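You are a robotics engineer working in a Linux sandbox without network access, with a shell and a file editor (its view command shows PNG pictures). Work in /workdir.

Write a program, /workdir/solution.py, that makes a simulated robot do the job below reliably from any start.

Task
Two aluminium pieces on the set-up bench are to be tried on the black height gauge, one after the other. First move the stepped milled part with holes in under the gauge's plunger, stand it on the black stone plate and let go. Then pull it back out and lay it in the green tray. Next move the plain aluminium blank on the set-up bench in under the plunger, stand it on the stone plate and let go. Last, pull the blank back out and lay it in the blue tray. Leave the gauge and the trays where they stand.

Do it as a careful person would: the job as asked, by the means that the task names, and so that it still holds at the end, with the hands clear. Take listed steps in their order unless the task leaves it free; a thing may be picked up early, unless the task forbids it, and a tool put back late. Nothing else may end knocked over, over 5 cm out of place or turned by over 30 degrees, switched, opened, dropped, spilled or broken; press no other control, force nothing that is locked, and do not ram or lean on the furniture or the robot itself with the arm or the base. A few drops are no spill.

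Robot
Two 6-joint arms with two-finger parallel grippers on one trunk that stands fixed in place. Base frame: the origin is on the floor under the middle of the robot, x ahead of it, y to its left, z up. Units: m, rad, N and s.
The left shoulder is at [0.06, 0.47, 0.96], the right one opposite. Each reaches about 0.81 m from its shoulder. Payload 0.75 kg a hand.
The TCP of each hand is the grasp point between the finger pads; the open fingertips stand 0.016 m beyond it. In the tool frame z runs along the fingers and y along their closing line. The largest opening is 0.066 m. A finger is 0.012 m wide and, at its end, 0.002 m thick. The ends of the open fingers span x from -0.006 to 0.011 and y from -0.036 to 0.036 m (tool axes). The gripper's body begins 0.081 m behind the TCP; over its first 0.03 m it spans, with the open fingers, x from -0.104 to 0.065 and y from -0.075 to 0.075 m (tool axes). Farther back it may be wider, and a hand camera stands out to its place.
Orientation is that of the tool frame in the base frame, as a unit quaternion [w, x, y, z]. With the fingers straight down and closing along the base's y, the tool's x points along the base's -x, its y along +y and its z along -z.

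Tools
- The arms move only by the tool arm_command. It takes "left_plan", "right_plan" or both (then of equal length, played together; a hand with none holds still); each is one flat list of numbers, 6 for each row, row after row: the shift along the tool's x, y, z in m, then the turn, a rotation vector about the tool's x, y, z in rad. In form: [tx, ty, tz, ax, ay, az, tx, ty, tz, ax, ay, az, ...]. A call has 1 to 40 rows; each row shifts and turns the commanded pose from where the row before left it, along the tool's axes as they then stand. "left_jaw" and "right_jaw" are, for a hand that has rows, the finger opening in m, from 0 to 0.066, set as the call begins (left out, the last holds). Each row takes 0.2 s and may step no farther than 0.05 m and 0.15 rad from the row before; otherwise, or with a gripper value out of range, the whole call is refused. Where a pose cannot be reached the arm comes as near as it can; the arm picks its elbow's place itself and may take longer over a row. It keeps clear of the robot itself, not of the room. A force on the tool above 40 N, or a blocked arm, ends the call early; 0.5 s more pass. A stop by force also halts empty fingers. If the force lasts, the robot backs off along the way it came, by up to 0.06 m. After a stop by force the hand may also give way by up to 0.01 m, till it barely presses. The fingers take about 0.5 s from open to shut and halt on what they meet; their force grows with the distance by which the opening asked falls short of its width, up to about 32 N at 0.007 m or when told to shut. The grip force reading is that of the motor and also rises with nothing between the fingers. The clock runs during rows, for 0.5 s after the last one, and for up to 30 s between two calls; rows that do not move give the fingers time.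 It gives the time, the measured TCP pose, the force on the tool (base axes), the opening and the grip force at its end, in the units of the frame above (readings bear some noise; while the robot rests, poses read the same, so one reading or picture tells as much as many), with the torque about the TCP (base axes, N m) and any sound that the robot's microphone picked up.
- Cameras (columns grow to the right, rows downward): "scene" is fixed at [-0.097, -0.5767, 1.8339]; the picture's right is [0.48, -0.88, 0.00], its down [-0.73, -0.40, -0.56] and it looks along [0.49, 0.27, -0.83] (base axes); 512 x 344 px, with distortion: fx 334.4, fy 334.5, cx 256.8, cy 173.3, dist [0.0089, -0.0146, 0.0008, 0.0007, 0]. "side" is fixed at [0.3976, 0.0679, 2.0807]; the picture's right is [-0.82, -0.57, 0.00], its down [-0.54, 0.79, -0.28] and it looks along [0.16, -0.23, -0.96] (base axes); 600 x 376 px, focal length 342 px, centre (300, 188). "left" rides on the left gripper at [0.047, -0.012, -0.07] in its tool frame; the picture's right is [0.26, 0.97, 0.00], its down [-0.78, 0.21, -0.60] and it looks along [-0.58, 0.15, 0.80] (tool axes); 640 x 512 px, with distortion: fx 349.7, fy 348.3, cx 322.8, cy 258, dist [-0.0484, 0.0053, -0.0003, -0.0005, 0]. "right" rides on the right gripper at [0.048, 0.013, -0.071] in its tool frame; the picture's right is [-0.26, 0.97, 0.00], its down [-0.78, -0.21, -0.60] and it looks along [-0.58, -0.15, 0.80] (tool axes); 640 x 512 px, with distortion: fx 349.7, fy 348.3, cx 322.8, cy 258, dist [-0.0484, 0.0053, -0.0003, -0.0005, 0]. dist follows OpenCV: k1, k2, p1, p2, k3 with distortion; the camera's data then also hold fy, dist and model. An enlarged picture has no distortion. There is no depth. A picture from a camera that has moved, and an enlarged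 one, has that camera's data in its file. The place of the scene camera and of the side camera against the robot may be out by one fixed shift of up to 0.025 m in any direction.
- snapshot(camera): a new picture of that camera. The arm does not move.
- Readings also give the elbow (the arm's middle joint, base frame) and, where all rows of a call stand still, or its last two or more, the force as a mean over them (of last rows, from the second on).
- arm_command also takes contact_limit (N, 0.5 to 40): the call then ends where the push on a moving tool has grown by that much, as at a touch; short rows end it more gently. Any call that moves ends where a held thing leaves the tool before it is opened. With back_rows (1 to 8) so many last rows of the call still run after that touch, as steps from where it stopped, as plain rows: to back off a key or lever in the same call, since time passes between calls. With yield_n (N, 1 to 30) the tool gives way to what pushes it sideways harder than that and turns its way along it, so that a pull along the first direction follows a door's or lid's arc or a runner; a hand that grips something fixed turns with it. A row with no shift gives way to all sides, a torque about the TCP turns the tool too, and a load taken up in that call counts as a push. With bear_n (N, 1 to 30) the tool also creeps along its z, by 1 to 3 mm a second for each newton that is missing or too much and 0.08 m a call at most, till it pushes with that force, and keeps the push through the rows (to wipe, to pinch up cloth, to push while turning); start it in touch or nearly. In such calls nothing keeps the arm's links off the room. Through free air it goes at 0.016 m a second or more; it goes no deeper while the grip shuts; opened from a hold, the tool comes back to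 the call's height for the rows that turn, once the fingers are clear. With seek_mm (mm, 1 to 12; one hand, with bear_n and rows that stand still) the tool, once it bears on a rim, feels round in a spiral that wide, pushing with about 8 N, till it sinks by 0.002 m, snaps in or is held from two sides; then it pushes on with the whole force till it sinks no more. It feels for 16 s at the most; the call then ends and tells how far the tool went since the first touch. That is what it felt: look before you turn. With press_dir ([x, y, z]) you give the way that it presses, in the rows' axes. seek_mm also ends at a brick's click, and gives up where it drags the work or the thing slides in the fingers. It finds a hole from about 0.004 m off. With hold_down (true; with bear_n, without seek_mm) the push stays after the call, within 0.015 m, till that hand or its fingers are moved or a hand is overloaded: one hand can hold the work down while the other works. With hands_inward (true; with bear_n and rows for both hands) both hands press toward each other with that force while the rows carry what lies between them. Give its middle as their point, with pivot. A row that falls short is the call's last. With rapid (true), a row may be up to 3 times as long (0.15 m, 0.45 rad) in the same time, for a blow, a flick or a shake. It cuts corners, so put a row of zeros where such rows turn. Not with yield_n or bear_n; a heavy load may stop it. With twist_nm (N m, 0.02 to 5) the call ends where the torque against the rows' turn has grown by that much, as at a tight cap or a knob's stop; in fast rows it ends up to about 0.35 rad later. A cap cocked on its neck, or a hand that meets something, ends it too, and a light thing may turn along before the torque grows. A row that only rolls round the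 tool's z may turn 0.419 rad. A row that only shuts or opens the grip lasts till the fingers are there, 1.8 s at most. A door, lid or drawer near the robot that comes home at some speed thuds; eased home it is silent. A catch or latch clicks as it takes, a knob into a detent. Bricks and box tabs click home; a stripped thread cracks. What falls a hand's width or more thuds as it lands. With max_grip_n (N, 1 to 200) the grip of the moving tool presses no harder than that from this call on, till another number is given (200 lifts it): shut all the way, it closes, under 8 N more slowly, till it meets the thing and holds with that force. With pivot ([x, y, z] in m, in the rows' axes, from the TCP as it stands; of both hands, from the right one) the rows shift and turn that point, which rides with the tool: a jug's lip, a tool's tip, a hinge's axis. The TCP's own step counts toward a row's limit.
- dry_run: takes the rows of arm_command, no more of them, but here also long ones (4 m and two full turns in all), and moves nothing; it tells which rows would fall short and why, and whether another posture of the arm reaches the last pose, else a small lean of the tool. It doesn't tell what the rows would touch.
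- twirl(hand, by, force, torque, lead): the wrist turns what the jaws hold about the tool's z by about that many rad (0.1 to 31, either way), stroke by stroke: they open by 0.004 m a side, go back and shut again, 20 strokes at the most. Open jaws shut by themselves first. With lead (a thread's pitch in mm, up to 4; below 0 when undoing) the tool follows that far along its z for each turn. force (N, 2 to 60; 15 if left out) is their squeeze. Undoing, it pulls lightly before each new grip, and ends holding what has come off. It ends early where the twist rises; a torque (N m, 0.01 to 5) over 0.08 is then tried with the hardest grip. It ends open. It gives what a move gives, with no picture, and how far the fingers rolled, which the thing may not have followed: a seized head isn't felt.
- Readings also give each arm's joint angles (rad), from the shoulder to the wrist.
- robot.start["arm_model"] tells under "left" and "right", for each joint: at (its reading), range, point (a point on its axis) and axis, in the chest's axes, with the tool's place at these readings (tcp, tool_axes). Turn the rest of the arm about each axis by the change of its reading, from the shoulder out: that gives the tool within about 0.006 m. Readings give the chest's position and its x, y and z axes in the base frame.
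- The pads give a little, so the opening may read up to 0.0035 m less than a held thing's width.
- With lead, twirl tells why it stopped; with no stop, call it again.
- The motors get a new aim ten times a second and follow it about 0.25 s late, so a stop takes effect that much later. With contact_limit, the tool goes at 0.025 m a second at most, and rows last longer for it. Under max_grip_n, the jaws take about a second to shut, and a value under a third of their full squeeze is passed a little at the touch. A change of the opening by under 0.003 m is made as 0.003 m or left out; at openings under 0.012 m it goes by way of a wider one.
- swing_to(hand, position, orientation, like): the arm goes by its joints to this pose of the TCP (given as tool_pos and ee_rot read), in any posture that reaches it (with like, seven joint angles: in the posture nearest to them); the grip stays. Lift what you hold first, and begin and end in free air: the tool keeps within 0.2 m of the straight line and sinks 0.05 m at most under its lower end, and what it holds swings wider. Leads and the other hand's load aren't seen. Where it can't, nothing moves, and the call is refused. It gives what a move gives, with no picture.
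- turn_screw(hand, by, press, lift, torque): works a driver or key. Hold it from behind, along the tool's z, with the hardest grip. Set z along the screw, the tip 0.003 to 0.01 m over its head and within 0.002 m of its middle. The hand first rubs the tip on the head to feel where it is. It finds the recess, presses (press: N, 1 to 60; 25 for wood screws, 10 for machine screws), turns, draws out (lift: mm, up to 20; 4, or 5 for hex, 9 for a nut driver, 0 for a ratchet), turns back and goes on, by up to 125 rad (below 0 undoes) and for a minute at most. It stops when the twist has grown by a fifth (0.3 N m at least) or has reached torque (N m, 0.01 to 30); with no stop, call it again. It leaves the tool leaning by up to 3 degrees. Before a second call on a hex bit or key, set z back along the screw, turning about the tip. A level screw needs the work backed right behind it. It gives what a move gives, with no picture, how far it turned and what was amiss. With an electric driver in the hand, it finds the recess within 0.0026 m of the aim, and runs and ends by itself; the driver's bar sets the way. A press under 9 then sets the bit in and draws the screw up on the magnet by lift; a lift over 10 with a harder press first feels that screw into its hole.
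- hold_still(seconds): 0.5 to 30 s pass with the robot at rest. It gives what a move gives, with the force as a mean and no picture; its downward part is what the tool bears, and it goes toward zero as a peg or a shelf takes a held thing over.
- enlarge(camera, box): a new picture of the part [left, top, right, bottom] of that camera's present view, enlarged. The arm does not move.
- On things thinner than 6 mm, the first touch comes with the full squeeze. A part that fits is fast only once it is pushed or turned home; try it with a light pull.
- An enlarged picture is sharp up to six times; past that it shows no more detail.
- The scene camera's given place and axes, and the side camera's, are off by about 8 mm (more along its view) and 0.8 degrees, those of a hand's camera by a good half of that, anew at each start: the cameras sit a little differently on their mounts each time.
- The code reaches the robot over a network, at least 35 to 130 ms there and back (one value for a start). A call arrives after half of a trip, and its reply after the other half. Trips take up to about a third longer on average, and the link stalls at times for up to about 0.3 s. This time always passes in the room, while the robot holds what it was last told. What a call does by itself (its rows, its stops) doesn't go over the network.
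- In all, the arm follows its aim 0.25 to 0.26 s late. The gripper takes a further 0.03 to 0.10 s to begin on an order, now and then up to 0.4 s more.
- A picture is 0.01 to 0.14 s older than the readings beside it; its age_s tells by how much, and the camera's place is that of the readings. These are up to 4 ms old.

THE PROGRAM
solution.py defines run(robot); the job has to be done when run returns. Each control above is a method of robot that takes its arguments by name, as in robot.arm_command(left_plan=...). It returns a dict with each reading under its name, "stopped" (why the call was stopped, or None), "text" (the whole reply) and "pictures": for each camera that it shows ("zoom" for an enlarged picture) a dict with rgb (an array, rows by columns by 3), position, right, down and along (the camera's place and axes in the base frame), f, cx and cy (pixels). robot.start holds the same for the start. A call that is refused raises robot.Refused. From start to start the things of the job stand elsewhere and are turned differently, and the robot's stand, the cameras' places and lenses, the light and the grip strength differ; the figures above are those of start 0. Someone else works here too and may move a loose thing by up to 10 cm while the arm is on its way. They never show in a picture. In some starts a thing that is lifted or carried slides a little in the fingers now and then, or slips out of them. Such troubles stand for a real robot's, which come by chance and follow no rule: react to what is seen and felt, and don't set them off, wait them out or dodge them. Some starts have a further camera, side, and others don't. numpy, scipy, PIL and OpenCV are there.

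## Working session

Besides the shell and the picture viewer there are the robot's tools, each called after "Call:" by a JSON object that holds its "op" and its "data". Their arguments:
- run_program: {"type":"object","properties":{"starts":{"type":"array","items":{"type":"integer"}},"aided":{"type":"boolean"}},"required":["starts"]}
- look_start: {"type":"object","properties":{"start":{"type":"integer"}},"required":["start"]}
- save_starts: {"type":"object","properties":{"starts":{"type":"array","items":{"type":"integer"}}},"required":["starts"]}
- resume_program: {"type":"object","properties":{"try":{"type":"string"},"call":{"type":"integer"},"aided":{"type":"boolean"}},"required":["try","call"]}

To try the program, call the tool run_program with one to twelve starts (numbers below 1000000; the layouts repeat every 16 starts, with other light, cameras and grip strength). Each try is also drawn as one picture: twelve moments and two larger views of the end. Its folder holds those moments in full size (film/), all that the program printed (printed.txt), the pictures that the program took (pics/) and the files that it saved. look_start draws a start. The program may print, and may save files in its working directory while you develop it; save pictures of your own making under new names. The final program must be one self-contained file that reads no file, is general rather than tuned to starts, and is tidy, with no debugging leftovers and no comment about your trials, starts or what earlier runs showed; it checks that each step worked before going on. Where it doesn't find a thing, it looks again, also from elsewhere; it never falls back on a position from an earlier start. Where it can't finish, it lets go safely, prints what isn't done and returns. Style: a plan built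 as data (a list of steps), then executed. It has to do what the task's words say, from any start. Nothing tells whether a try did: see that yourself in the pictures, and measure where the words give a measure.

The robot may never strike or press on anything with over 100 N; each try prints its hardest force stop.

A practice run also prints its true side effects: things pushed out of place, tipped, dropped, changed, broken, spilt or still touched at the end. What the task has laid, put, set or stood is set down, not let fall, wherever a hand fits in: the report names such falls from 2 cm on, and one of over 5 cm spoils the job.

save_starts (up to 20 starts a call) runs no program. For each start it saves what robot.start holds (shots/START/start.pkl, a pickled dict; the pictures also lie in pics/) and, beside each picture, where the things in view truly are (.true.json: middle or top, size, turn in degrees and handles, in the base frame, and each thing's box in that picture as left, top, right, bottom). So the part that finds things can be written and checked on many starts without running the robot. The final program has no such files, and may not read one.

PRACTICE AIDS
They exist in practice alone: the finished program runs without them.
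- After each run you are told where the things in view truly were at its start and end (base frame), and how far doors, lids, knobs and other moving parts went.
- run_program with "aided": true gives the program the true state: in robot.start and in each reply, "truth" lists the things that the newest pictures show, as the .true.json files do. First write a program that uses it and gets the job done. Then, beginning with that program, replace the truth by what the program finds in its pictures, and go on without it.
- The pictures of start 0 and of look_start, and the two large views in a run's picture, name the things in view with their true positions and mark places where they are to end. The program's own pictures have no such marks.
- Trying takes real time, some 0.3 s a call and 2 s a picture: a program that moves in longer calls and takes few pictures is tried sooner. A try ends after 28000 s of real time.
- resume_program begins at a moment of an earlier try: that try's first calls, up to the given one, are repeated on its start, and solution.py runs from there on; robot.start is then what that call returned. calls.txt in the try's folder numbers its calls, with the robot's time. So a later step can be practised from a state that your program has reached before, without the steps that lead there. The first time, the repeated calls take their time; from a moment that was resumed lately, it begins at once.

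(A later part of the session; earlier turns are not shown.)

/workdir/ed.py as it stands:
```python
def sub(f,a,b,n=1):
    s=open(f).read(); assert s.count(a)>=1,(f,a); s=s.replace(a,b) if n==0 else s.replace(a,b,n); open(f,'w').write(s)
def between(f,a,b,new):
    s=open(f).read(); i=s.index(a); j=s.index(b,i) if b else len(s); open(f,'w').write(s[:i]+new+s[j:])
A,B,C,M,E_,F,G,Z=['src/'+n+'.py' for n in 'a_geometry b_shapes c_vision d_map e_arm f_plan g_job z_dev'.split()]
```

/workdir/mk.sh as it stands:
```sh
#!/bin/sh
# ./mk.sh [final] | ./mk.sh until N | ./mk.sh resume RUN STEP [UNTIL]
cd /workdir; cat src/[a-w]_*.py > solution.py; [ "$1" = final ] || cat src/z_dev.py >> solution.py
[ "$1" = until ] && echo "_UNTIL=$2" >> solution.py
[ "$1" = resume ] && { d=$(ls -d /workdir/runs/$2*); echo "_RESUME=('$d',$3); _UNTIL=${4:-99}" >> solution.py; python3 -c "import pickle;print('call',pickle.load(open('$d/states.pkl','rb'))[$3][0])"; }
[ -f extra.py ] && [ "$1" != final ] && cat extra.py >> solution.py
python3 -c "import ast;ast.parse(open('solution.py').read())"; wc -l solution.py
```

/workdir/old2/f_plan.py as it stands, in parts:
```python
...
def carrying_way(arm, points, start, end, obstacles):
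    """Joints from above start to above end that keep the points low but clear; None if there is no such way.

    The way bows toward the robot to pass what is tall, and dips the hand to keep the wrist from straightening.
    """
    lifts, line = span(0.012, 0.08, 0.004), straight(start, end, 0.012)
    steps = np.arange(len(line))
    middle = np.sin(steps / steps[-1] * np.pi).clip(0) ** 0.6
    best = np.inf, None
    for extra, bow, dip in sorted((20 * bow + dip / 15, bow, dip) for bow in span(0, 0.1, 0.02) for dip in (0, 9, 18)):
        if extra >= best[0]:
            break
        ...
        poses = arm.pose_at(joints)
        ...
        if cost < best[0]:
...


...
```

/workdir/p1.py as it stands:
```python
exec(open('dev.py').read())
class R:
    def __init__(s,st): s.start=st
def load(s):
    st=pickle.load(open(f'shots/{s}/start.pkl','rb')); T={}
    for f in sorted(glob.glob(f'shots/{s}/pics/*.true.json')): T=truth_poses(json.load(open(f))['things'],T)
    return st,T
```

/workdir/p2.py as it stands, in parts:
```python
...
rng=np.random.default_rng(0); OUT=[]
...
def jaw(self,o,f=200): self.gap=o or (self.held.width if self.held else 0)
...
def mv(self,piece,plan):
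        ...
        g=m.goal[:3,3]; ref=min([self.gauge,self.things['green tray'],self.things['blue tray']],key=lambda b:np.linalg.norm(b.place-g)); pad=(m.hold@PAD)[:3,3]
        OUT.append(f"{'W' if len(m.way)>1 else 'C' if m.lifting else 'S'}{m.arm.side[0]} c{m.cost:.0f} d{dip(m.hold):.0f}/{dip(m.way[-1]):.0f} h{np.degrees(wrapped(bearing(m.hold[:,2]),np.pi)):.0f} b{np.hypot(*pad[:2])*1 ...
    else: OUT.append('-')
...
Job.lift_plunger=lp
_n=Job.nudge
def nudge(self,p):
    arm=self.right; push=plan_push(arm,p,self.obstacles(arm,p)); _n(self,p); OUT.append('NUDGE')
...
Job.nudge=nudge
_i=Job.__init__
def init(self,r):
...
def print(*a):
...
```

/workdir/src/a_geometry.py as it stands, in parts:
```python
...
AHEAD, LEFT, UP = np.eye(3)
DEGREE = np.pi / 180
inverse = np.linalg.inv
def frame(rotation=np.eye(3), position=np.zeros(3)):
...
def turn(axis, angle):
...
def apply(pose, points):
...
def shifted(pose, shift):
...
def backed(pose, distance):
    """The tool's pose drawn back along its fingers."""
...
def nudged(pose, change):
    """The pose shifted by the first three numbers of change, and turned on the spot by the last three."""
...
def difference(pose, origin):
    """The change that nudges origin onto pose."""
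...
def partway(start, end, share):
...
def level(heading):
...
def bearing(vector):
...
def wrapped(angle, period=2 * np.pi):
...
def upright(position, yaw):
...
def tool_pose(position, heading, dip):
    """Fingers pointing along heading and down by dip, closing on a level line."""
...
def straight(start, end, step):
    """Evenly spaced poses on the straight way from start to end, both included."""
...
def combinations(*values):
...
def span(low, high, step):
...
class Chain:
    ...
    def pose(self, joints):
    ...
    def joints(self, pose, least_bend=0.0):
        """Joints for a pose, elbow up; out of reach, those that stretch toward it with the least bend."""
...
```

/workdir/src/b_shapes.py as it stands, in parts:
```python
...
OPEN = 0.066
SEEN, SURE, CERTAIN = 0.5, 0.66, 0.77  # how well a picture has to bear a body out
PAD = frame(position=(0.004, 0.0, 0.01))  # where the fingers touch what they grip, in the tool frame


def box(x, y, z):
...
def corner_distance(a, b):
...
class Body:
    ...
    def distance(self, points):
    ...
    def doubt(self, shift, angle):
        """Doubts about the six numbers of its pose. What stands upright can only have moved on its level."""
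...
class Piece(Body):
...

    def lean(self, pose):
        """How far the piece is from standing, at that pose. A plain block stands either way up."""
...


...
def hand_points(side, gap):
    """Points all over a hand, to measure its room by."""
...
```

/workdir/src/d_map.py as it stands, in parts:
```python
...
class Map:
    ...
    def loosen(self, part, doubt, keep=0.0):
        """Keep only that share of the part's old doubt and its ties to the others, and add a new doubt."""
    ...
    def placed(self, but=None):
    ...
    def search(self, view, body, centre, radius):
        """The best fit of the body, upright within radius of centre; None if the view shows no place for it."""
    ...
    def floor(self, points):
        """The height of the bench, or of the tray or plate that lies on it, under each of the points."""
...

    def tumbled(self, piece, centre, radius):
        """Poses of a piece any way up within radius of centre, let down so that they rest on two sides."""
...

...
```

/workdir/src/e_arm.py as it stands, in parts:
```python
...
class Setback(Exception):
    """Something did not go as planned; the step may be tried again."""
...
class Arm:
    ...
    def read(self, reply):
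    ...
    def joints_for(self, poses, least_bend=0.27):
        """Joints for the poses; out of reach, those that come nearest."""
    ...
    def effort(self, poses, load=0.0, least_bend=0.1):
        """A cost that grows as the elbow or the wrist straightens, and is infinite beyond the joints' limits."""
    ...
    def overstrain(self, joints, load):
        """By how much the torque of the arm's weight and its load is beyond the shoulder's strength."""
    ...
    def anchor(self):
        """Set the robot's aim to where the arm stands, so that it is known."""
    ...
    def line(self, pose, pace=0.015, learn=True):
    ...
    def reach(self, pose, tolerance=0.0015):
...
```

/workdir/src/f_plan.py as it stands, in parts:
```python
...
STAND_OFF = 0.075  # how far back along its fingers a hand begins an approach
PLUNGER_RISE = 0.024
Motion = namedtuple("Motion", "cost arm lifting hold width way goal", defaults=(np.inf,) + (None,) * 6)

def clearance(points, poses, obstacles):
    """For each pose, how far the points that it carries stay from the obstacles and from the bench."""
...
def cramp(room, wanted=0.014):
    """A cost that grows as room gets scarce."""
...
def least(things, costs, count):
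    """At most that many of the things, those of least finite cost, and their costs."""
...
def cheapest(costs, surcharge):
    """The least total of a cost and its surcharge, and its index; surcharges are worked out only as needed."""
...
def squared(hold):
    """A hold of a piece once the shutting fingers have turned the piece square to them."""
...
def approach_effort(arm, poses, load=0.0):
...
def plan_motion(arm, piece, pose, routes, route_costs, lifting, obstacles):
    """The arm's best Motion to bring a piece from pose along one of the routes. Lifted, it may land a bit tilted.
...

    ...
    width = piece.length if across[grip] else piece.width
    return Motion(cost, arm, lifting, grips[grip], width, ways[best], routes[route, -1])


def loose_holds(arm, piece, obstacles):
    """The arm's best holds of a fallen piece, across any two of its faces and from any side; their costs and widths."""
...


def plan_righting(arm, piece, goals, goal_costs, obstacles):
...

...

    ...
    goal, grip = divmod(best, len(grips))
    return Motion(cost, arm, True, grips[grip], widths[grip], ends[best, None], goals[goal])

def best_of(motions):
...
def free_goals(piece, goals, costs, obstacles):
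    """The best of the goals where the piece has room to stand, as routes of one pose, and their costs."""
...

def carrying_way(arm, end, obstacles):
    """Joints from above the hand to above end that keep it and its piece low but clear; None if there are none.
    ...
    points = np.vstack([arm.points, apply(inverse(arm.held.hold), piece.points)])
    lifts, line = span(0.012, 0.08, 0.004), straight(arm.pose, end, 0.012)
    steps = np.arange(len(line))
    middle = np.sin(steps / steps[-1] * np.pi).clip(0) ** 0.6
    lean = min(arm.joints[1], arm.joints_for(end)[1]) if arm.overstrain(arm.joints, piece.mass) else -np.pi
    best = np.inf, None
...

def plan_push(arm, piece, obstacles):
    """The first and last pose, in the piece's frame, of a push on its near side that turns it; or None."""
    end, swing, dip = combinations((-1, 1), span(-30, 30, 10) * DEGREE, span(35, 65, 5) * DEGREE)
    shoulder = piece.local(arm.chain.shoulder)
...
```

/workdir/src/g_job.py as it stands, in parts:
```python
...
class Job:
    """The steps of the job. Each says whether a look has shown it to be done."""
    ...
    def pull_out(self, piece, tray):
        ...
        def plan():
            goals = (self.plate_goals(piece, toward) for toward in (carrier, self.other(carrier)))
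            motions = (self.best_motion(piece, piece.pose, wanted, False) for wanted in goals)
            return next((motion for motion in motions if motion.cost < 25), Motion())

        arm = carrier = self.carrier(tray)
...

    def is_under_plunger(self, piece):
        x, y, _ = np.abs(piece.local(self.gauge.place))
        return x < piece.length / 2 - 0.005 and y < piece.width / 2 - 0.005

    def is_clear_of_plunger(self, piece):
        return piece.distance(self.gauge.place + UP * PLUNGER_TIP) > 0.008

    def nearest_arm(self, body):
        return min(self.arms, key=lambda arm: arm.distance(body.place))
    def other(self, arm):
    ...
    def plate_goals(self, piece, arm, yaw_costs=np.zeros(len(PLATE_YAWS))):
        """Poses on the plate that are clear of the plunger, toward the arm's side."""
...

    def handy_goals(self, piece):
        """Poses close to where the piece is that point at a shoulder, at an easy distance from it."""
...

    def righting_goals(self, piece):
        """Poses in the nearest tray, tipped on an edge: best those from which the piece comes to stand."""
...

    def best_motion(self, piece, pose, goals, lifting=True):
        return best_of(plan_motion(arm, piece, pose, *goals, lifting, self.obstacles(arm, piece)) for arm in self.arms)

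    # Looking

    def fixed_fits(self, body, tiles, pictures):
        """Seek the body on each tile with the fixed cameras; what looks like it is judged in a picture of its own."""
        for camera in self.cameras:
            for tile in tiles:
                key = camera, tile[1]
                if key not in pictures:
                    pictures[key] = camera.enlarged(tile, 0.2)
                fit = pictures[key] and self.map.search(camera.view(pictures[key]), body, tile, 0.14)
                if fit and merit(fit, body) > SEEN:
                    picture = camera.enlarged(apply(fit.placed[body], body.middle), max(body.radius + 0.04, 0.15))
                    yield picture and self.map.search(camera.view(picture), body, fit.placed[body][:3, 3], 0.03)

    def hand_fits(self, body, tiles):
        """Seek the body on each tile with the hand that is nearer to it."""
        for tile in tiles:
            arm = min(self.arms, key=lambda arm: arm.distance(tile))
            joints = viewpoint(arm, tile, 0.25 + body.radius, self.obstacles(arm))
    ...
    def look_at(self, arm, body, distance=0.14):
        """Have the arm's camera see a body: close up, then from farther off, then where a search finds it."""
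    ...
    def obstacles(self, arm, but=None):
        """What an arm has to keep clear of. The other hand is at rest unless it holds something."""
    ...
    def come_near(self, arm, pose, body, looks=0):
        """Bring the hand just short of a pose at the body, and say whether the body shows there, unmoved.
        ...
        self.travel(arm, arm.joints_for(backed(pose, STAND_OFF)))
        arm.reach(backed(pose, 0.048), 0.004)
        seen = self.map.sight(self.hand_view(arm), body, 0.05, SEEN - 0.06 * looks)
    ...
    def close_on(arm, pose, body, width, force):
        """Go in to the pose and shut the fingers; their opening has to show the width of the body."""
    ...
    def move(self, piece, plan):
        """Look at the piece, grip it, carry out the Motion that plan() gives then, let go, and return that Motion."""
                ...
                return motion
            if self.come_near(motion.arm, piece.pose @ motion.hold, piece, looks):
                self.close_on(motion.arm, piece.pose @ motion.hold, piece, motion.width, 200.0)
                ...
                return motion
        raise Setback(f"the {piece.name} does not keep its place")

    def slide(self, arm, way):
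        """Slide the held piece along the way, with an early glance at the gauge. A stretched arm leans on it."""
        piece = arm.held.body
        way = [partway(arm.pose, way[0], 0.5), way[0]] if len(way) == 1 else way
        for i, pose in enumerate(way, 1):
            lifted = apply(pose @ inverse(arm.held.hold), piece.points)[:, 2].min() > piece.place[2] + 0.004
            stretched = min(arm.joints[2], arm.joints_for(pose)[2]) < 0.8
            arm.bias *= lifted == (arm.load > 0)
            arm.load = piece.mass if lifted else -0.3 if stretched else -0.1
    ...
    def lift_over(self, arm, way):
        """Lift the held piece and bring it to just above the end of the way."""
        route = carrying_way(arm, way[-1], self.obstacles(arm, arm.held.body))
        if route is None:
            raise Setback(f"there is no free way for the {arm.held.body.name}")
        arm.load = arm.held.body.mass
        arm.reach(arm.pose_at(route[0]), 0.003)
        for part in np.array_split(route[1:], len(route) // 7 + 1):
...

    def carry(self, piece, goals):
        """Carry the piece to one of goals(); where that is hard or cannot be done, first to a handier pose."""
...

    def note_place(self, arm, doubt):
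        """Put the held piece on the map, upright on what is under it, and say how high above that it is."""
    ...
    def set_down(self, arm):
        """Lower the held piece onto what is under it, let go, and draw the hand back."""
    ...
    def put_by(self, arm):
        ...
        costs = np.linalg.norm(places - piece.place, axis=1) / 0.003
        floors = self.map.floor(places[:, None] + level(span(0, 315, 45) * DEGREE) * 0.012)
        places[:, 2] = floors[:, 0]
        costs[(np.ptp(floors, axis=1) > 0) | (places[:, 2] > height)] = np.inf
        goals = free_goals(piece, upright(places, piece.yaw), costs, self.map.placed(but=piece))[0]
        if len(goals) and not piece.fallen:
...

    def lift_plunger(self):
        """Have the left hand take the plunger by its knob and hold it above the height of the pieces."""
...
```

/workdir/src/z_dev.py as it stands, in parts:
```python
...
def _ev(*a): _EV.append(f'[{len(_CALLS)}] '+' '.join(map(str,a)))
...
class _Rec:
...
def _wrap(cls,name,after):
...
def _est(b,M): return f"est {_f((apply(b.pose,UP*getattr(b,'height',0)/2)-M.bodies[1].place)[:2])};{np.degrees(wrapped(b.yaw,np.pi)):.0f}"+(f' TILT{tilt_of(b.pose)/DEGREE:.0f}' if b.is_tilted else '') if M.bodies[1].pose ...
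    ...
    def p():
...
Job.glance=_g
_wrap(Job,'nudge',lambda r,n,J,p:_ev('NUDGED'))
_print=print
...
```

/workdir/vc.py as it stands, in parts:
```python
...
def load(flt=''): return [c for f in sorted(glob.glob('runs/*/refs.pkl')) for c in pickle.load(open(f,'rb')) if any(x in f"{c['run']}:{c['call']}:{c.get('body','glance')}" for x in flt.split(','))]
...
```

View /workdir/v/a.png

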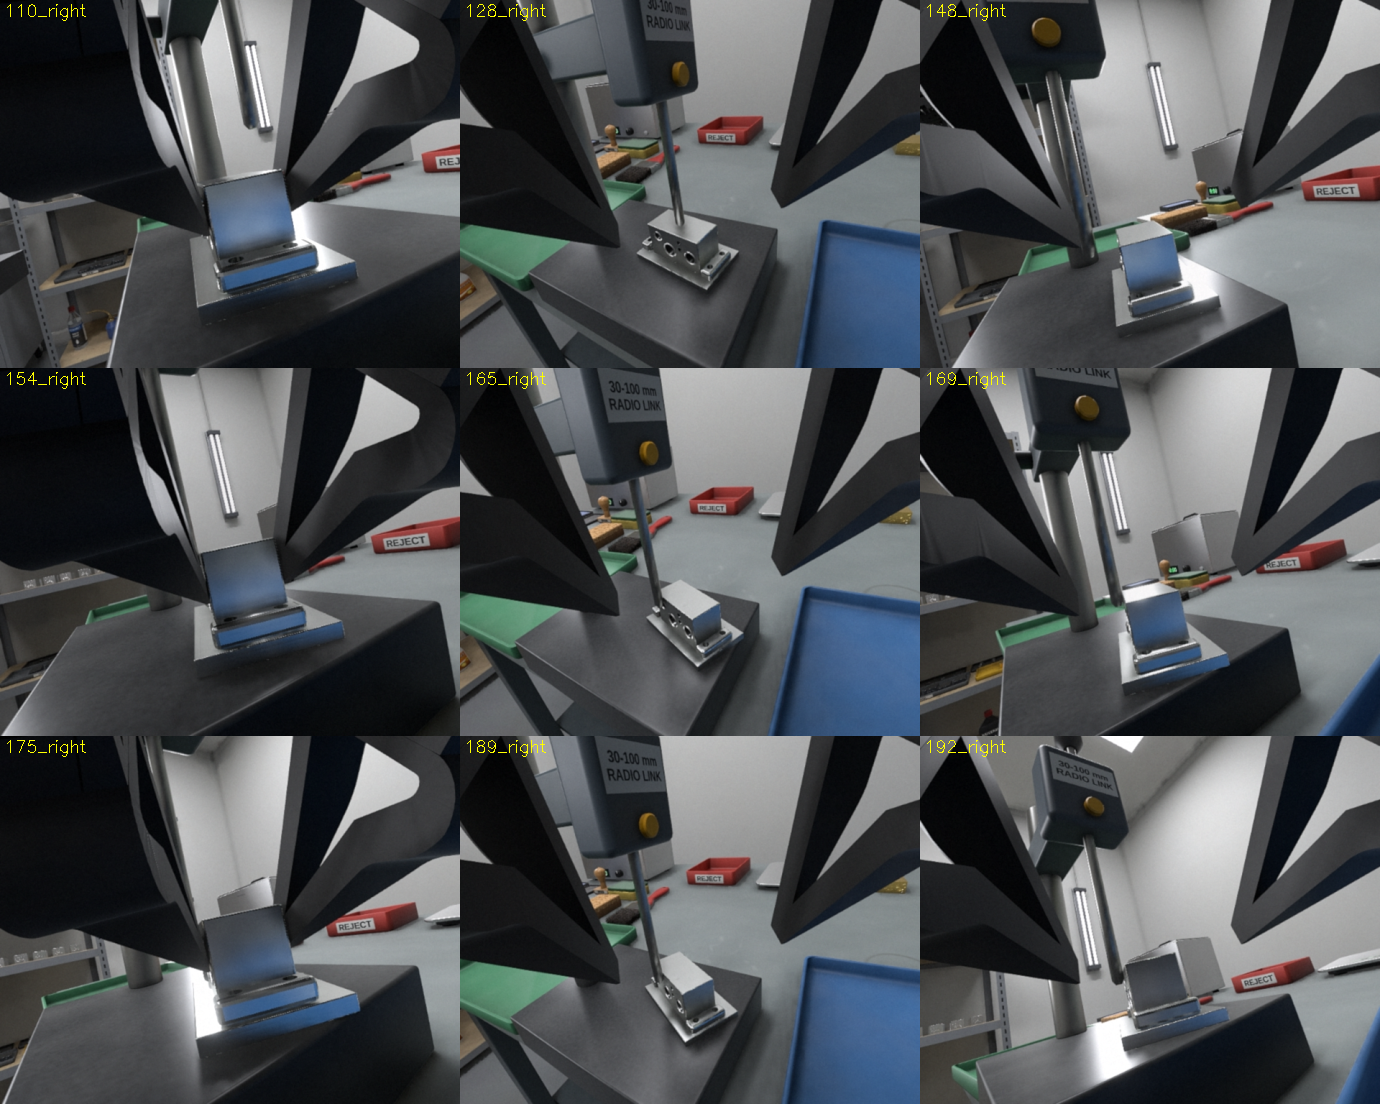

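```bash
cd /workdir; for s in 105 102 108; do ls runs/038_start$s/pics | grep png | grep -v zoom | head -24 | tr '\n' ' '; echo; done; python3 - <<'E'
import glob,pickle,numpy as np
for d in sorted(glob.glob('runs/0[1-3]*')):
    try: st,calls=pickle.load(open(d+'/calls.pkl','rb'))
    except Exception: continue
    last={t['name']:(0,t) for t in reversed(st.get('truth') or [])}; out=[]; shut=-9
    for i,(n,k,r) in enumerate(calls,1):
        if not r: continue
        if min(r.get('left_finger_gap',1),r.get('right_finger_gap',1))<.06 and not(abs(r.get('left_finger_gap',1)-.0235)<.002 and r.get('right_finger_gap',1)>.06): shut=i
        for t in (r.get('truth') or []):
            if t['name'] in('milled part','aluminium blank') and 'centre' in t:
                if t['name'] in last:
                    j,o=last[t['name']]; dd=np.array(t['centre'])-o['centre']
                    if np.hypot(*dd[:2])>.015 and shut<j: out.append(f"{t['name'][:1]} calls {j}-{i} t{r.get('t',0):.0f} from {np.round(o['centre'],2)} by {(dd[:2]*1e3).round()} {np.hypot(*dd[:2])*1e3:.0f}mm yaw{(t['yaw']-o['yaw']+180)%360-180:.0f}")
                last[t['name']]=(i,t)
    if out: print(d[5:],out)
E
```

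```text
000_left.png 000_right.png 000_scene.png 000_side.png 042_right.png 044_right.png 047_right.png 054_right.png 074_right.png 084_right.png 090_left.png 092_left.png 094_left.png 098_left.png 107_right.png 112_right.png 114_right.png 124_right.png 129_left.png 132_left.png 134_left.png 136_left.png 
000_left.png 000_right.png 000_scene.png 000_side.png 039_right.png 041_right.png 044_right.png 048_right.png 067_right.png 078_right.png 084_left.png 086_left.png 088_left.png 093_left.png 102_right.png 106_right.png 108_right.png 119_right.png 124_left.png 130_left.png 141_left.png 150_left.png 153_left.png 156_left.png 
000_left.png 000_right.png 000_scene.png 000_side.png 033_right.png 035_right.png 038_right.png 043_right.png 058_right.png 081_right.png 085_left.png 088_left.png 090_left.png 092_left.png 097_right.png 101_right.png 108_right.png 116_right.png 121_left.png 125_left.png 133_right.png 137_right.png 143_right.png 159_right.png 
013_start24 ['m calls 76-77 t213 from [0.6  0.04 0.91] by [55. 39.] 67mm yaw1']
016_start32 ['m calls 174-175 t518 from [ 0.64 -0.2   0.91] by [18.  7.] 19mm yaw-2']
016_start33 ['m calls 155-156 t436 from [ 0.61 -0.07  0.91] by [ 14. -22.] 26mm yaw-1', 'm calls 158-159 t442 from [ 0.62 -0.09  0.91] by [-13.  24.] 27mm yaw3', 'm calls 159-160 t444 from [ 0.61 -0.07  0.91] by [ 11. -15.] 19mm yaw-1']
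022_start36 ['a calls 191-192 t543 from [ 0.58 -0.03  0.91] by [41. 53.] 67mm yaw1']
022_start38 ['a calls 148-149 t464 from [ 0.61 -0.42  0.87] by [90.  2.] 90mm yaw-5']
028_start50 ['m calls 89-90 t272 from [0.62 0.01 0.91] by [-35.  53.] 64mm yaw3']
028_start53 ['m calls 57-58 t172 from [ 0.53 -0.06  0.91] by [47. 79.] 92mm yaw-1']
033_start50 ['a calls 378-379 t1056 from [0.25 0.08 0.05] by [13. 18.] 22mm yaw114']
034_start62 ['a calls 179-180 t526 from [ 0.57 -0.02  0.91] by [41. 33.] 53mm yaw0']
035_start78 ['m calls 61-62 t178 from [ 0.58 -0.02  0.91] by [59. 19.] 62mm yaw-11']
037_start72 ['a calls 170-171 t496 from [ 0.64 -0.46  0.87] by [65. 28.] 71mm yaw3']
```

```bash
cd /workdir; python3 pf.py 038_start105 3 400 84 98 107 112 114 129
```

```text
(no output)
```

View /workdir/v/a.png

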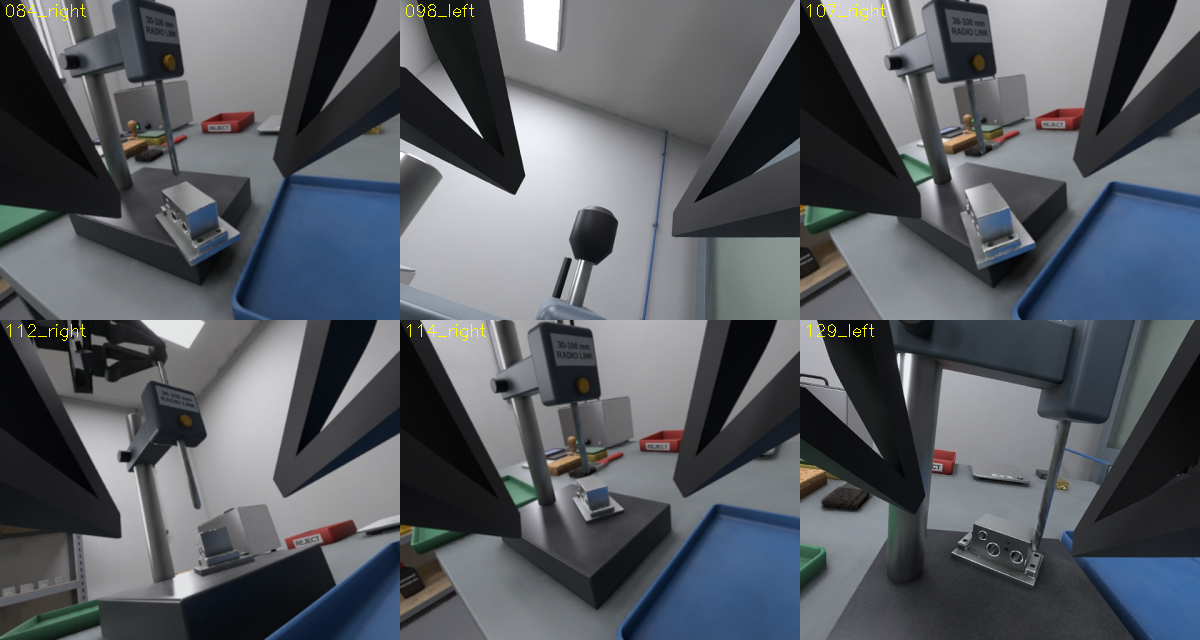

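```bash
cd /workdir; python3 - <<'E'
from ed import *
# planning
sub(F,'''Motion = namedtuple("Motion", "cost arm lifting hold width way goal", defaults=(np.inf,) + (None,) * 6)''',
'''LOOKOUT = 0.048  # how far back it takes its last look
PLUNGER_RISE = 0.024
LIFT, SLIDE, DRAG = "lift", "slide", "drag"
Motion = namedtuple("Motion", "cost arm manner hold width way goal", defaults=(np.inf,) + (None,) * 6)''')
sub(F,'PLUNGER_RISE = 0.024\nLOOKOUT','LOOKOUT')
sub(F,'return Motion(cost, arm, lifting, grips[grip], width, ways[best], routes[route, -1])',
      'return Motion(cost, arm, LIFT if lifting else SLIDE, grips[grip], width, ways[best], routes[route, -1])')
sub(F,'Motion(cost, arm, True, grips[grip], widths[grip]','Motion(cost, arm, LIFT, grips[grip], widths[grip]')
sub(F,'def loose_holds(','''def top_holds(arm, piece, obstacles):
    """The arm's best poses for pressing the shut fingertips on the top of a piece, and their costs."""
    x, y, swing, dip, roll = combinations(span(-1, 1, 0.5), (-1, 0, 1), span(-30, 30, 10), span(20, 55, 7),
                                          span(-90, 90, 30))
    x, y = x * (piece.length / 2 - 0.009), y * (piece.width / 2 - 0.009)
    points = apply(piece.pose, np.c_[x, y, np.full(len(x), piece.height)])
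    attitudes = tool_pose(points, bearing(points - arm.chain.shoulder) + swing * DEGREE, dip * DEGREE)
    poses = attitudes @ frame(turn(UP, roll * DEGREE)) @ inverse(FINGERTIP)
    costs = (x / 0.025) ** 2 + (y / 0.015) ** 2 + (roll / 70) ** 2 + approach_effort(arm, poses)
    poses, costs = least(poses, np.where(dip < 20 + np.abs(roll) / 9, np.inf, costs), 1500)
    rooms = [clearance(arm.points, backed(poses, LOOKOUT), [*obstacles, piece])]
    rooms += [clearance(hand_points(arm.side, 0.0), shifted(poses, UP * rise), obstacles) for rise in (-0.003, 0.012)]
    return least(poses, costs + cramp(np.min(rooms, axis=0)), 90)


def plan_drag(arm, piece, goals, goal_costs, obstacles):
    """The arm's best Motion to draw a piece to one of the goals by a fingertip on its top, without turning it."""
    starts, costs = top_holds(arm, piece, obstacles)
    grips, shut = inverse(piece.pose) @ starts, hand_points(arm.side, 0.0)
    ends = goals @ grips
    costs = goal_costs[:, None] + costs + arm.effort(ends)
    ends = ends.reshape(-1, 4, 4)

    def surcharge(batch):
        start, end = starts[batch % len(starts)], ends[batch]
        rooms = [clearance(shut, partway(start, end, share), obstacles) for share in span(0.25, 1.0, 0.25)]
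        return cramp(np.min([*rooms, clearance(arm.points, backed(end, STAND_OFF), obstacles)], axis=0))

    cost, best = cheapest(costs.ravel(), surcharge)
    if np.isinf(cost):
        return Motion()
    goal, grip = divmod(best, len(grips))
    return Motion(cost, arm, DRAG, grips[grip], 0.0, ends[best, None], goals[goal, 0])


def loose_holds(''')
between(F,'def carrying_way','    lifts, line','''def carrying_way(arm, piece, hold, start, end, obstacles):
    """Joints from above start to above end that keep the hand and its piece low but clear; None if there are none.

    The way bows toward the robot to pass what is tall, and dips the hand to keep the wrist from straightening.
    Where the load is too much for the shoulder, the elbow does the lifting.
    """
    points, first = np.vstack([arm.points, apply(inverse(hold), piece.points)]), arm.joints_for(start)
''')
sub(F,'straight(arm.pose, end, 0.012)','straight(start, end, 0.012)')
sub(F,'lean = min(arm.joints[1], arm.joints_for(end)[1]) if arm.overstrain(arm.joints, piece.mass) else -np.pi',
      'lean = min(first[1], arm.joints_for(end)[1]) if arm.overstrain(first, piece.mass) else -np.pi')
between(F,'\n\ndef plan_push',None,'')
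sub(B,'# where the fingers touch what they grip, in the tool frame\n','# where the fingers touch what they grip, in the tool frame\nFINGERTIP = frame(position=(0.006, 0.0, 0.016))\n')
sub(B,'''    def lean(self, pose):''','''    def gap_to(self, point, poses):
        """How far the top is from a point, seen from above, at each of the poses; below zero if the point is over it."""
        x, y, _ = np.moveaxis(np.abs(apply(inverse(poses), point)), -1, 0)
        return corner_distance(x - self.length / 2, y - self.width / 2)

    def lean(self, pose):''')
sub(M,'''    def tumbled(''','''    def is_level(self, places, radius):
        """Whether the floor is of one height all round each of the places."""
        return np.ptp(self.floor(places[:, None] + level(span(0, 315, 45) * DEGREE) * radius), axis=1) == 0

    def tumbled(''')
# job
between(G,'    def is_under_plunger','    def nearest_arm','''    def is_under_plunger(self, piece):
        return piece.gap_to(self.gauge.place, piece.pose) < -0.005

    def is_clear_of_plunger(self, piece):
        return piece.gap_to(self.gauge.place, piece.pose) > 0.008

''')
between(G,'    def handy_goals','    def righting_goals','''    def handy_goals(self, piece, arm, turns):
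        """Poses close to the piece's, on its level, that point better at the arm or lie at an easier distance from it."""
        def awkwardness(poses):
            swing = wrapped(bearing(poses[..., 0]) - bearing(poses[..., :3, 3] - arm.chain.shoulder), np.pi)
            return (swing / 0.44) ** 2 + ((arm.distance(poses[..., :3, 3]) - 0.63 + 0.04 * np.abs(swing)) / 0.04) ** 2

        x, y, yaws = combinations(span(-0.08, 0.08, 0.02), span(-0.08, 0.08, 0.02), turns)
        goals = piece.pose @ upright(np.c_[x, y, np.zeros(len(x))], yaws)
        places = goals[:, :3, 3]
        costs = awkwardness(goals) + (x ** 2 + y ** 2) / 0.08 ** 2
        usable = self.map.is_level(places, 0.018) & (self.map.floor(places) == self.map.floor(piece.place))
        costs[~usable | (costs > awkwardness(piece.pose) - 0.3)] = np.inf
        return self.unblocked(piece, *free_goals(piece, goals, costs, self.map.placed(but=piece)))

    def unblocked(self, piece, routes, costs):
        """Those of the goals that the piece can get to without meeting a plunger that hangs beside it."""
        if self.is_under_plunger(piece) or len(routes) == 0:
            return routes, costs
        changes = difference(routes[:, 0], piece.pose)
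        changes[:, 5] = wrapped(changes[:, 5], np.pi)
        gaps = [piece.gap_to(self.gauge.place, nudged(piece.pose, share * changes)) for share in span(0.0, 1.0, 0.05)]
        room = np.min(gaps, axis=0) - min(gaps[0][0] - 0.004, 0.004)
        return least(routes, costs + cramp(room, 0.008), len(routes))

''')
between(G,'    def best_motion','    # Looking','''    def best_motion(self, piece, pose, goals, lifting=True):
        """The best Motion of either arm from pose to one of the goals. A lifted piece has to have a free way."""
        motions = [plan_motion(arm, piece, pose, *goals, lifting, self.obstacles(arm, piece)) for arm in self.arms]
        for motion in sorted(motions, key=lambda motion: motion.cost):
            if motion.manner != LIFT or carrying_way(motion.arm, piece, squared(motion.hold), pose @ motion.hold,
                                                     motion.way[-1], self.obstacles(motion.arm, piece)) is not None:
                return motion
        return Motion()

    def detours(self, piece):
        """Motions that make a piece handier for one arm or the other: gripped where that can be done, else dragged."""
        motions = []
        for user in (arm for arm in self.arms if arm.distance(piece.place) < 0.92):
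            goals = self.handy_goals(piece, user, span(-90, 75, 15) * DEGREE)
            motions.append(best_of(self.best_motion(piece, piece.pose, goals, lifting) for lifting in (True, False)))
            goals, costs = self.handy_goals(piece, user, 0.0)
            motions.append(best_of(plan_drag(arm, piece, goals, costs + DRAGGING_COST, self.obstacles(arm, piece))
                                   for arm in self.arms))
        return [motion for motion in motions if motion.arm]

''')
sub(G,'TILES = ','DRAGGING_COST = 15.0  # dragging a piece is for where no good grip reaches it\nTILES = ')
sub(G,'''            goals = (self.plate_goals(piece, toward) for toward in (carrier, self.other(carrier)))
            motions = (self.best_motion(piece, piece.pose, wanted, False) for wanted in goals)
            return next((motion for motion in motions if motion.cost < 25), Motion())
''','''            for user in (carrier, self.other(carrier)):
                goals = self.unblocked(piece, *self.plate_goals(piece, user))
                motion = self.best_motion(piece, piece.pose, goals, False)
                if motion.cost < 25:
                    return motion
            return best_of(self.detours(piece))
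''')
sub(G,'arm.reach(backed(pose, 0.048), 0.004)','arm.reach(backed(pose, LOOKOUT), 0.004)')
between(G,'            if self.come_near(motion.arm, piece.pose @ motion.hold','        raise Setback(f"the {piece.name} does not keep','''            if not self.come_near(motion.arm, piece.pose @ motion.hold, piece, looks):
                continue
            if motion.manner == DRAG:
                self.drag(motion.arm, piece, motion.hold, motion.way[-1])
            else:
                self.close_on(motion.arm, piece.pose @ motion.hold, piece, motion.width, 200.0)
                (self.lift_over if motion.manner == LIFT else self.slide)(motion.arm, motion.way)
                self.set_down(motion.arm)
            return motion
''')
sub(G,'''        route = carrying_way(arm, way[-1], self.obstacles(arm, arm.held.body))
        if route is None:
            raise Setback(f"there is no free way for the {arm.held.body.name}")
        arm.load = arm.held.body.mass
''','''        piece = arm.held.body
        route = carrying_way(arm, piece, arm.held.hold, arm.pose, way[-1], self.obstacles(arm, piece))
        if route is None:
            raise Setback(f"there is no free way for the {piece.name}")
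        arm.load = piece.mass
''')
between(G,'    def carry(','    def note_place','''    def drag(self, arm, piece, hold, end):
        """Press the shut fingertips on the top of the piece, draw it along, and take the hand off again."""
        arm.jaw(0.0, 10.0)
        try:
            arm.reach(shifted(piece.pose @ hold, UP * 0.012), 0.003)
            arm.load = -0.9
            arm.line(piece.pose @ hold, 0.006, learn=False)
            arm.line(shifted(end, UP * (arm.pose - end)[2, 3]), 0.006, learn=False)
        finally:
            piece.pose = shifted(piece.pose, (arm.pose - piece.pose @ hold)[:3, 3] * (1, 1, 0))
            self.map.loosen(piece, piece.doubt(0.01, 0.2), keep=1.0)
            arm.load = 0.0
            arm.line(shifted(arm.pose, UP * 0.012), 0.006, learn=False)
            arm.line(backed(arm.pose, STAND_OFF - 0.01))
            arm.jaw(OPEN)

    def carry(self, piece, goals):
        """Carry the piece to one of goals(); where that is hard or cannot be done, first to a handier pose."""
        def plan():
            nonlocal direct
            wanted = goals()
            direct = self.best_motion(piece, piece.pose, wanted)
            if direct.cost < wanted[1].min(initial=np.inf) + 6:
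                return direct
            options = [(motion.cost + min(self.best_motion(piece, motion.goal, wanted).cost, 100) + 3 * moves, motion)
                       for motion in self.detours(piece)]
            return min([(direct.cost, direct), *options], key=lambda option: option[0])[1]

        direct = None
        for moves in range(5):
            motion = self.move(piece, plan)
            if motion.arm is None:
                break
            self.look_at(motion.arm, piece)
            if motion is direct:
                return
        raise Setback(f"the {piece.name} lies where no hand can carry it from")

''')
between(G,'    def nudge(','    def lift_plunger','')
sub(G,'''        floors = self.map.floor(places[:, None] + level(span(0, 315, 45) * DEGREE) * 0.012)
        places[:, 2] = floors[:, 0]
        costs[(np.ptp(floors, axis=1) > 0) | (places[:, 2] > height)] = np.inf
''','''        places[:, 2] = self.map.floor(places)
        costs[~self.map.is_level(places, 0.012) | (places[:, 2] > height)] = np.inf
''')
sub(Z,"'C' if m.lifting else 'S'","{'lift':'C','slide':'S','drag':'D'}[m.manner]")
sub(Z,"{'W' if len(m.way)>1 else {'lift':'C','slide':'S','drag':'D'}[m.manner]}","{'W' if len(m.way)>1 else dict(lift='C',slide='S',drag='D')[m.manner]}")
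sub(Z,"_wrap(Job,'nudge',lambda r,n,J,p:_ev('NUDGED'))","_wrap(Job,'drag',lambda r,n,J,a,p,h,e:_ev('DRAGGED',_est(p,J.map)))")
sub('p2.py',"'C' if m.lifting else 'S'","dict(lift='C',slide='S',drag='D')[m.manner]")
between('p2.py','_n=Job.nudge','_i=Job.__init__','''_n=Job.drag
def drag(self,arm,p,h,e):
    _n(self,arm,p,h,e); a=arm.joints
    for k in range(20):
        q=nudged(p.pose,rng.normal(size=6)*[.005,.005,0,0,0,.2])
        if p.gap_to(self.gauge.place,q)>.004: p.pose=q; break
    self.txt=f' m{self.low*1e3:.0f}{self.who} roll{np.degrees(np.arcsin(h[2,1])):.0f}'; self.low=1
Job.drag=drag
''')
E
cat dev.py | head -20; ./mk.sh; timeout 550 python3 p2.py 0 6 15 | cut -c1-900
```

```text
import pickle,glob,time,json,sys
for f in sorted(glob.glob('src/[a-w]_*.py')): exec(compile(open(f).read(),f,'exec'))
np.set_printoptions(precision=1,suppress=True,linewidth=200)
D=np.radians
turn_z=lambda a: turn(UP,a)
def truth_poses(tr,T=None):
    T={} if T is None else T
    for t in tr or []:
        n=t['name']
        if n in('milled part','aluminium blank'): T[n.split()[-1] if n[0]=='a' else 'milled']=frame(turn_z(D(t['yaw']+90)),t['centre'][:2]+[t['foot_top_z'][0]])
        elif n=='gauge plate': T['gauge']=frame(turn_z(D(t['yaw']+90)),t['top'][:2]+[.85])
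        elif 'tray' in n and 'top' in t and n.split()[0] in('blue','green'): T[n.split()[0]]=frame(turn_z(D(t['yaw'])),t['top'][:2]+[.85])
    return T
def bodies(T):
    B=dict(milled=milled_part(),blank=blank(),gauge=Gauge(),blue=Tray('blue',2),green=Tray('green',1))
    for k in B: B[k].pose=T.get(k)
    return B
def overlay(view,camera,items,text='',k=1,flip=False,gamma=.7):
    im=(255*(np.clip(view.image[:,:,::-1],0,255)/255)**gamma).astype(np.uint8); im[view.free<.5]=im[view.free<.5]//2+np.uint8([0,0,50])
    im=cv2.resize(im,None,fx=k,fy=k,interpolation=cv2.INTER_CUBIC)
2025 solution.py
0 [38s] Cr c19 d45/45 h-7 b0 (-44,-34;52) m15gaH e.77/.74/1.34 p.58 | Wr c18 d36/36 h0 b16 (-4,-5;50) m11gaH e1.51/.86/1.31 p.48 | Sr c1 d33/33 h0 b16 (-44,-34;52) m14gaH e1.32/1.32/1.55 p.48 | Cr c15 d25/25 h-90 b5 (-48,-47;-57) m2beH e.99/.33/.36 p.40 | 
       | Cr c18 d35/35 h0 b0 (-44,-34;-15) m15gaH e.81/.79/1.30 p.81 | Wr c18 d36/36 h0 b16 (-6,0;0) m10gaH e1.34/.88/1.26 p.51 | Sr c1 d31/31 h0 b5 (-44,-34;-15) m17gaH e1.29/1.29/1.36 p.55 | Cr c0 d40/40 h0 b0 (0,0;-30) m17gaH e1.30/1.27/1.30 p.69
6 [10s] Cr c21 d30/25 h-15 b6 (-60,-50;60) m12bl e.77/.75/.77 p.41 | P | Sr c11 d26/26 h0 b22 (-12,-14;50) m16gaH e.81/.32/.33 p.38 | Sr c5 d26/26 h0 b22 (-52,22;52) m16gaH e.37/.37/.43 p.36 | Cl c1 d45/45 h-90 b0 (0,0;55) m15grH e.96/.93/1.33 p.42 | 
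       | Cr c16 d30/25 h-8 b6 (-60,-50;60) m12be e.89/.74/.77 p.41 | P | Sr c8 d16/16 h0 b22 (-7,-10;55) m5bl e.94/.40/.40 p.33 | Sr c9 d18/18 h0 b22 (-60,-50;68) m12blH e.35/.35/.85 p.31 | Cr c5 d25/30 h-8 b6 (0,-0;60) m8blH e.72/.62/.77 p.50
15 [19s] Cr c3 d45/45 h0 b0 (-44,-34;67) m15ga e.83/.80/.91 p.75 | P | Sr c2 d36/36 h0 b16 (0,0;65) m13gaH e1.11/.78/.79 p.67 | Sr c2 d38/38 h0 b22 (-52,22;67) m12gaH e.76/.76/.99 p.61 | Cl c1 d35/35 h-90 b0 (0,0;-53) m14gr e.90/.87/1.26 p.53 | 
       | Cr c2 d45/45 h0 b0 (-44,-42;0) m11gaH e.96/.69/.84 p.56 | P | Sr c1 d28/28 h0 b5 (0,0;5) m14gaH e1.04/.72/.73 p.74 | Sr c1 d28/28 h0 b5 (-44,-34;-15) m16gaH e.75/.72/.72 p.73 | Cr c1 d35/35 h7 b0 (22,0;-30) m16blH e.84/.76/.90 p.92
```

Call:
{"op": "save_starts", "data": {"starts": [101,105]}}

```text
shots/101: start.pkl, pics/000_scene.true.json, pics/000_right.true.json, pics/000_left.true.json, pics/000_side.true.json
shots/105: start.pkl, pics/000_scene.true.json, pics/000_right.true.json, pics/000_left.true.json, pics/000_side.true.json
```

```bash
cd /workdir; cat > fresh.py <<'E'
_ji0=Job.__init__
def _ji(s,rec):
    now=rec.start; rec.start=_pk.load(open('/workdir/shots/%d/start.pkl'%_FRESH,'rb')); _ji0(s,rec)
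    for a in s.arms: a.read(now); a.anchor()
Job.__init__=_ji
E
(cat fresh.py; echo "_FRESH=105") > extra.py; ./mk.sh until 3; tail -3 runs/038_start105/calls.txt
```

```text
2032 solution.py
107 277.7 s arm_command
108 277.8 s snapshot
109 286.5 s arm_command
```

Call:
{"op": "resume_program", "data": {"try": "038_start105", "call": 109, "aided": true}}

```text
start 105: the program ran to its end; ended at 1821 s after 423 calls; force stops 0; side effects: none; picture: runs/040_start105/film.png
truly, at the start (base frame, m): milled part middle [0.644, -0.2, 0.873], turned -180.0 degrees; gauge plate top [0.654, 0.075, 0.89], turned -90.0 degrees; green parts tray top [0.609, 0.405, 0.854], turned 81.0 degrees; aluminium blank middle [0.665, -0.463, 0.87], turned 53.0 degrees; blue blank tray top [0.674, -0.15, 0.854], turned -90.0 degrees; start button middle [-0.025, -0.648, 1.105], slid to -0.0 (shut 0.0, open 0.004); vise clamp switch middle [-0.042, -0.641, 1.19], turned to -45.0 degrees (shut -45.0, open 45.0); emergency stop button middle [-0.095, -0.628, 1.02], slid to 0.0 (shut 0.0, open 0.008); gauge plunger middle [0.654, 0.075, 1.081], slid to -0.0 (shut 0.0, open 0.07); height gauge middle [0.654, 0.11, 0.995], turned -90.0 degrees
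truly, at the end (base frame, m): milled part middle [0.682, 0.096, 0.909], turned 151.0 degrees; gauge plate top [0.654, 0.075, 0.89], turned -90.0 degrees; green parts tray top [0.609, 0.405, 0.854], turned 81.0 degrees; aluminium blank middle [0.665, -0.463, 0.87], turned 53.0 degrees; blue blank tray top [0.674, -0.15, 0.854], turned -90.0 degrees; green parts tray middle [0.609, 0.405, 0.861], turned 81.0 degrees; start button middle [-0.025, -0.648, 1.105], slid to -0.0 (shut 0.0, open 0.004); vise clamp switch middle [-0.042, -0.641, 1.19], turned to -45.0 degrees (shut -45.0, open 45.0)
truly, parts that move: start button slides from 0 (shut) to 4 (open) mm: -0 at the start, -0 to -0 on the way, -0 at the end; vise clamp switch turns from -45 (shut) to 45 (open) degrees: -45 at the start, -45 to -45 on the way, -45 at the end; emergency stop button slides from 0 (shut) to 8 (open) mm: 0 at the start, 0 to 0 on the way, 0 at the end; gauge plunger slides from 0 (shut) to 70 (open) mm: -0 at the start, -0 to 31.6 on the way, -0 at the end; bench vise right jaw slides from 0 (shut) to 6 (open) mm: 0 at the start, 0 to 0 on the way, 0 at the end; bench vise left jaw slides from 0 (shut) to 6 (open) mm: 0 at the start, 0 to 0 on the way, 0 at the end; bench vise lever turns from -35 (shut) to 35 (open) degrees: 35 at the start, 35 to 35 on the way, 35 at the end; gauge data button slides from 0 (shut) to 2 (open) mm: -0 at the start, -0 to -0 on the way, -0 at the end
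Setback: the milled part lies where no hand can carry it from
Setback: the milled part lies where no hand can carry it from
Setback: the milled part lies where no hand can carry it from
Setback: the milled part lies where no hand can carry it from
Setback: the milled part lies where no hand can carry it from
Not done: stand the milled part on the stone plate; move the milled part in under the plunger and let go; pull the milled part back out; lay the milled part in the green tray; stand the blank on the stone plate; move the blank in under the plunger and let go; pull the blank back out; lay the blank in the blue tray
```

```bash
cd /workdir; grep -v PLAN runs/040_start105/ev.txt | sed -n '8,24p' | cut -c1-130; grep PLAN runs/040_start105/ev.txt | head -5;  python3 - <<'E'
import pickle,numpy as np,re
st,calls=pickle.load(open('runs/040_start105/calls.pkl','rb'))
n=int(re.search(r'\[(\d+)\] DRAGGED',open('runs/040_start105/ev.txt').read())[1])
for i in range(n-10,n):
    name,k,r=calls[i]; t=[x for x in r.get('truth') or [] if x['name']=='milled part']
    print(i+1,name,np.round(np.array(r.get('left_tool_pos',[0]))*1e3),r.get('left_wrist_force'),r.get('left_finger_gap'),t and (t[0]['centre'],t[0]['yaw'],t[0].get('tilt')))
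E
```

```text
[35]   see r gauge q0.80 jump -28,-20,5   
[37]   see r gauge q0.73 jump -2,-2,-5   
[41]   see l gauge q0.77 jump 0,-5,-3   
[43]   see l gauge q0.76 jump 3,2,1   
[45]   see l milled q0.63 jump 2,0,-0 est 25,23;61 true 25,22;60 z0.890 tilt0 
[47]     settle l 0 err -1,0,-3 bend 1.15 pitch 0.43 F -14,11,3
[48]   see l milled q0.67 jump 2,-1,-1 est 25,22;61 true 25,22;60 z0.890 tilt0 
[49]    jaw l 0 5.2
[50]     settle l 0 err 0,-1,-1 bend 0.91 pitch 0.43 F -15,14,2
[56]    jaw l 66 0.1
[56] DRAGGED est -48,62;61
[58]   see l milled q0.68 jump -2,82,1 est 24,23;61 true 26,22;60 z0.890 tilt0 
[60]   see l milled q0.64 jump -0,1,1 est 25,23;61 true 26,22;60 z0.890 tilt0 
[62]     settle l 0 err -1,0,3 bend 1.15 pitch 0.44 F -14,11,3
[63]   see l milled q0.70 jump 0,-1,-1 est 25,22;61 true 26,22;60 z0.890 tilt0 
[64]    jaw l 0 12.4
[65]     settle l 0 err 0,-1,-2 bend 0.91 pitch 0.44 F -16,14,2
[37] PLAN milled Dl c36 d27/27 h-70 b9 ga(-45,62;59)
[45] PLAN milled Dl c36 d27/27 h-72 b9 ga(-45,62;61)
[58] PLAN milled Dl c35 d27/27 h-72 b9 ga(-45,62;61)
[60] PLAN milled Dl c36 d27/27 h-72 b9 ga(-44,62;61)
[74] PLAN milled Dl c35 d27/27 h-72 b9 ga(-45,61;61)
47 arm_command [611. 100. 958.] [-14.3, 10.7, 2.6] 0.066 ([0.679, 0.097, 0.909], 150.0, 0)
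48 snapshot [0.] None None ([0.679, 0.097, 0.909], 150.0, 0)
49 arm_command [613. 100. 958.] [-8.1, 7.2, 2.6] 0.0 ([0.679, 0.097, 0.909], 150.0, 0)
50 arm_command [654.  90. 952.] [-15.4, 13.7, 2.0] 0.0 ([0.679, 0.097, 0.909], 150.0, 0)
51 arm_command [653.  90. 945.] [4.9, -6.6, 14.8] 0.0 ([0.679, 0.097, 0.909], 150.0, 0)
52 arm_command [619. 110. 922.] [16.0, -13.6, -7.4] 0.0 ([0.68, 0.097, 0.909], 150.0, 0)
53 arm_command [579. 131. 924.] [13.5, -11.0, -6.7] 0.0 ([0.68, 0.097, 0.909], 150.0, 0)
54 arm_command [580. 130. 938.] [0.9, -0.1, -8.6] 0.0 ([0.68, 0.097, 0.909], 150.0, 0)
55 arm_command [523. 140. 969.] [12.0, -11.7, -4.0] 0.0 ([0.68, 0.097, 0.909], 150.0, 0)
56 arm_command [522. 141. 970.] [11.7, -10.6, -5.1] 0.066 ([0.68, 0.097, 0.909], 150.0, 0)
```

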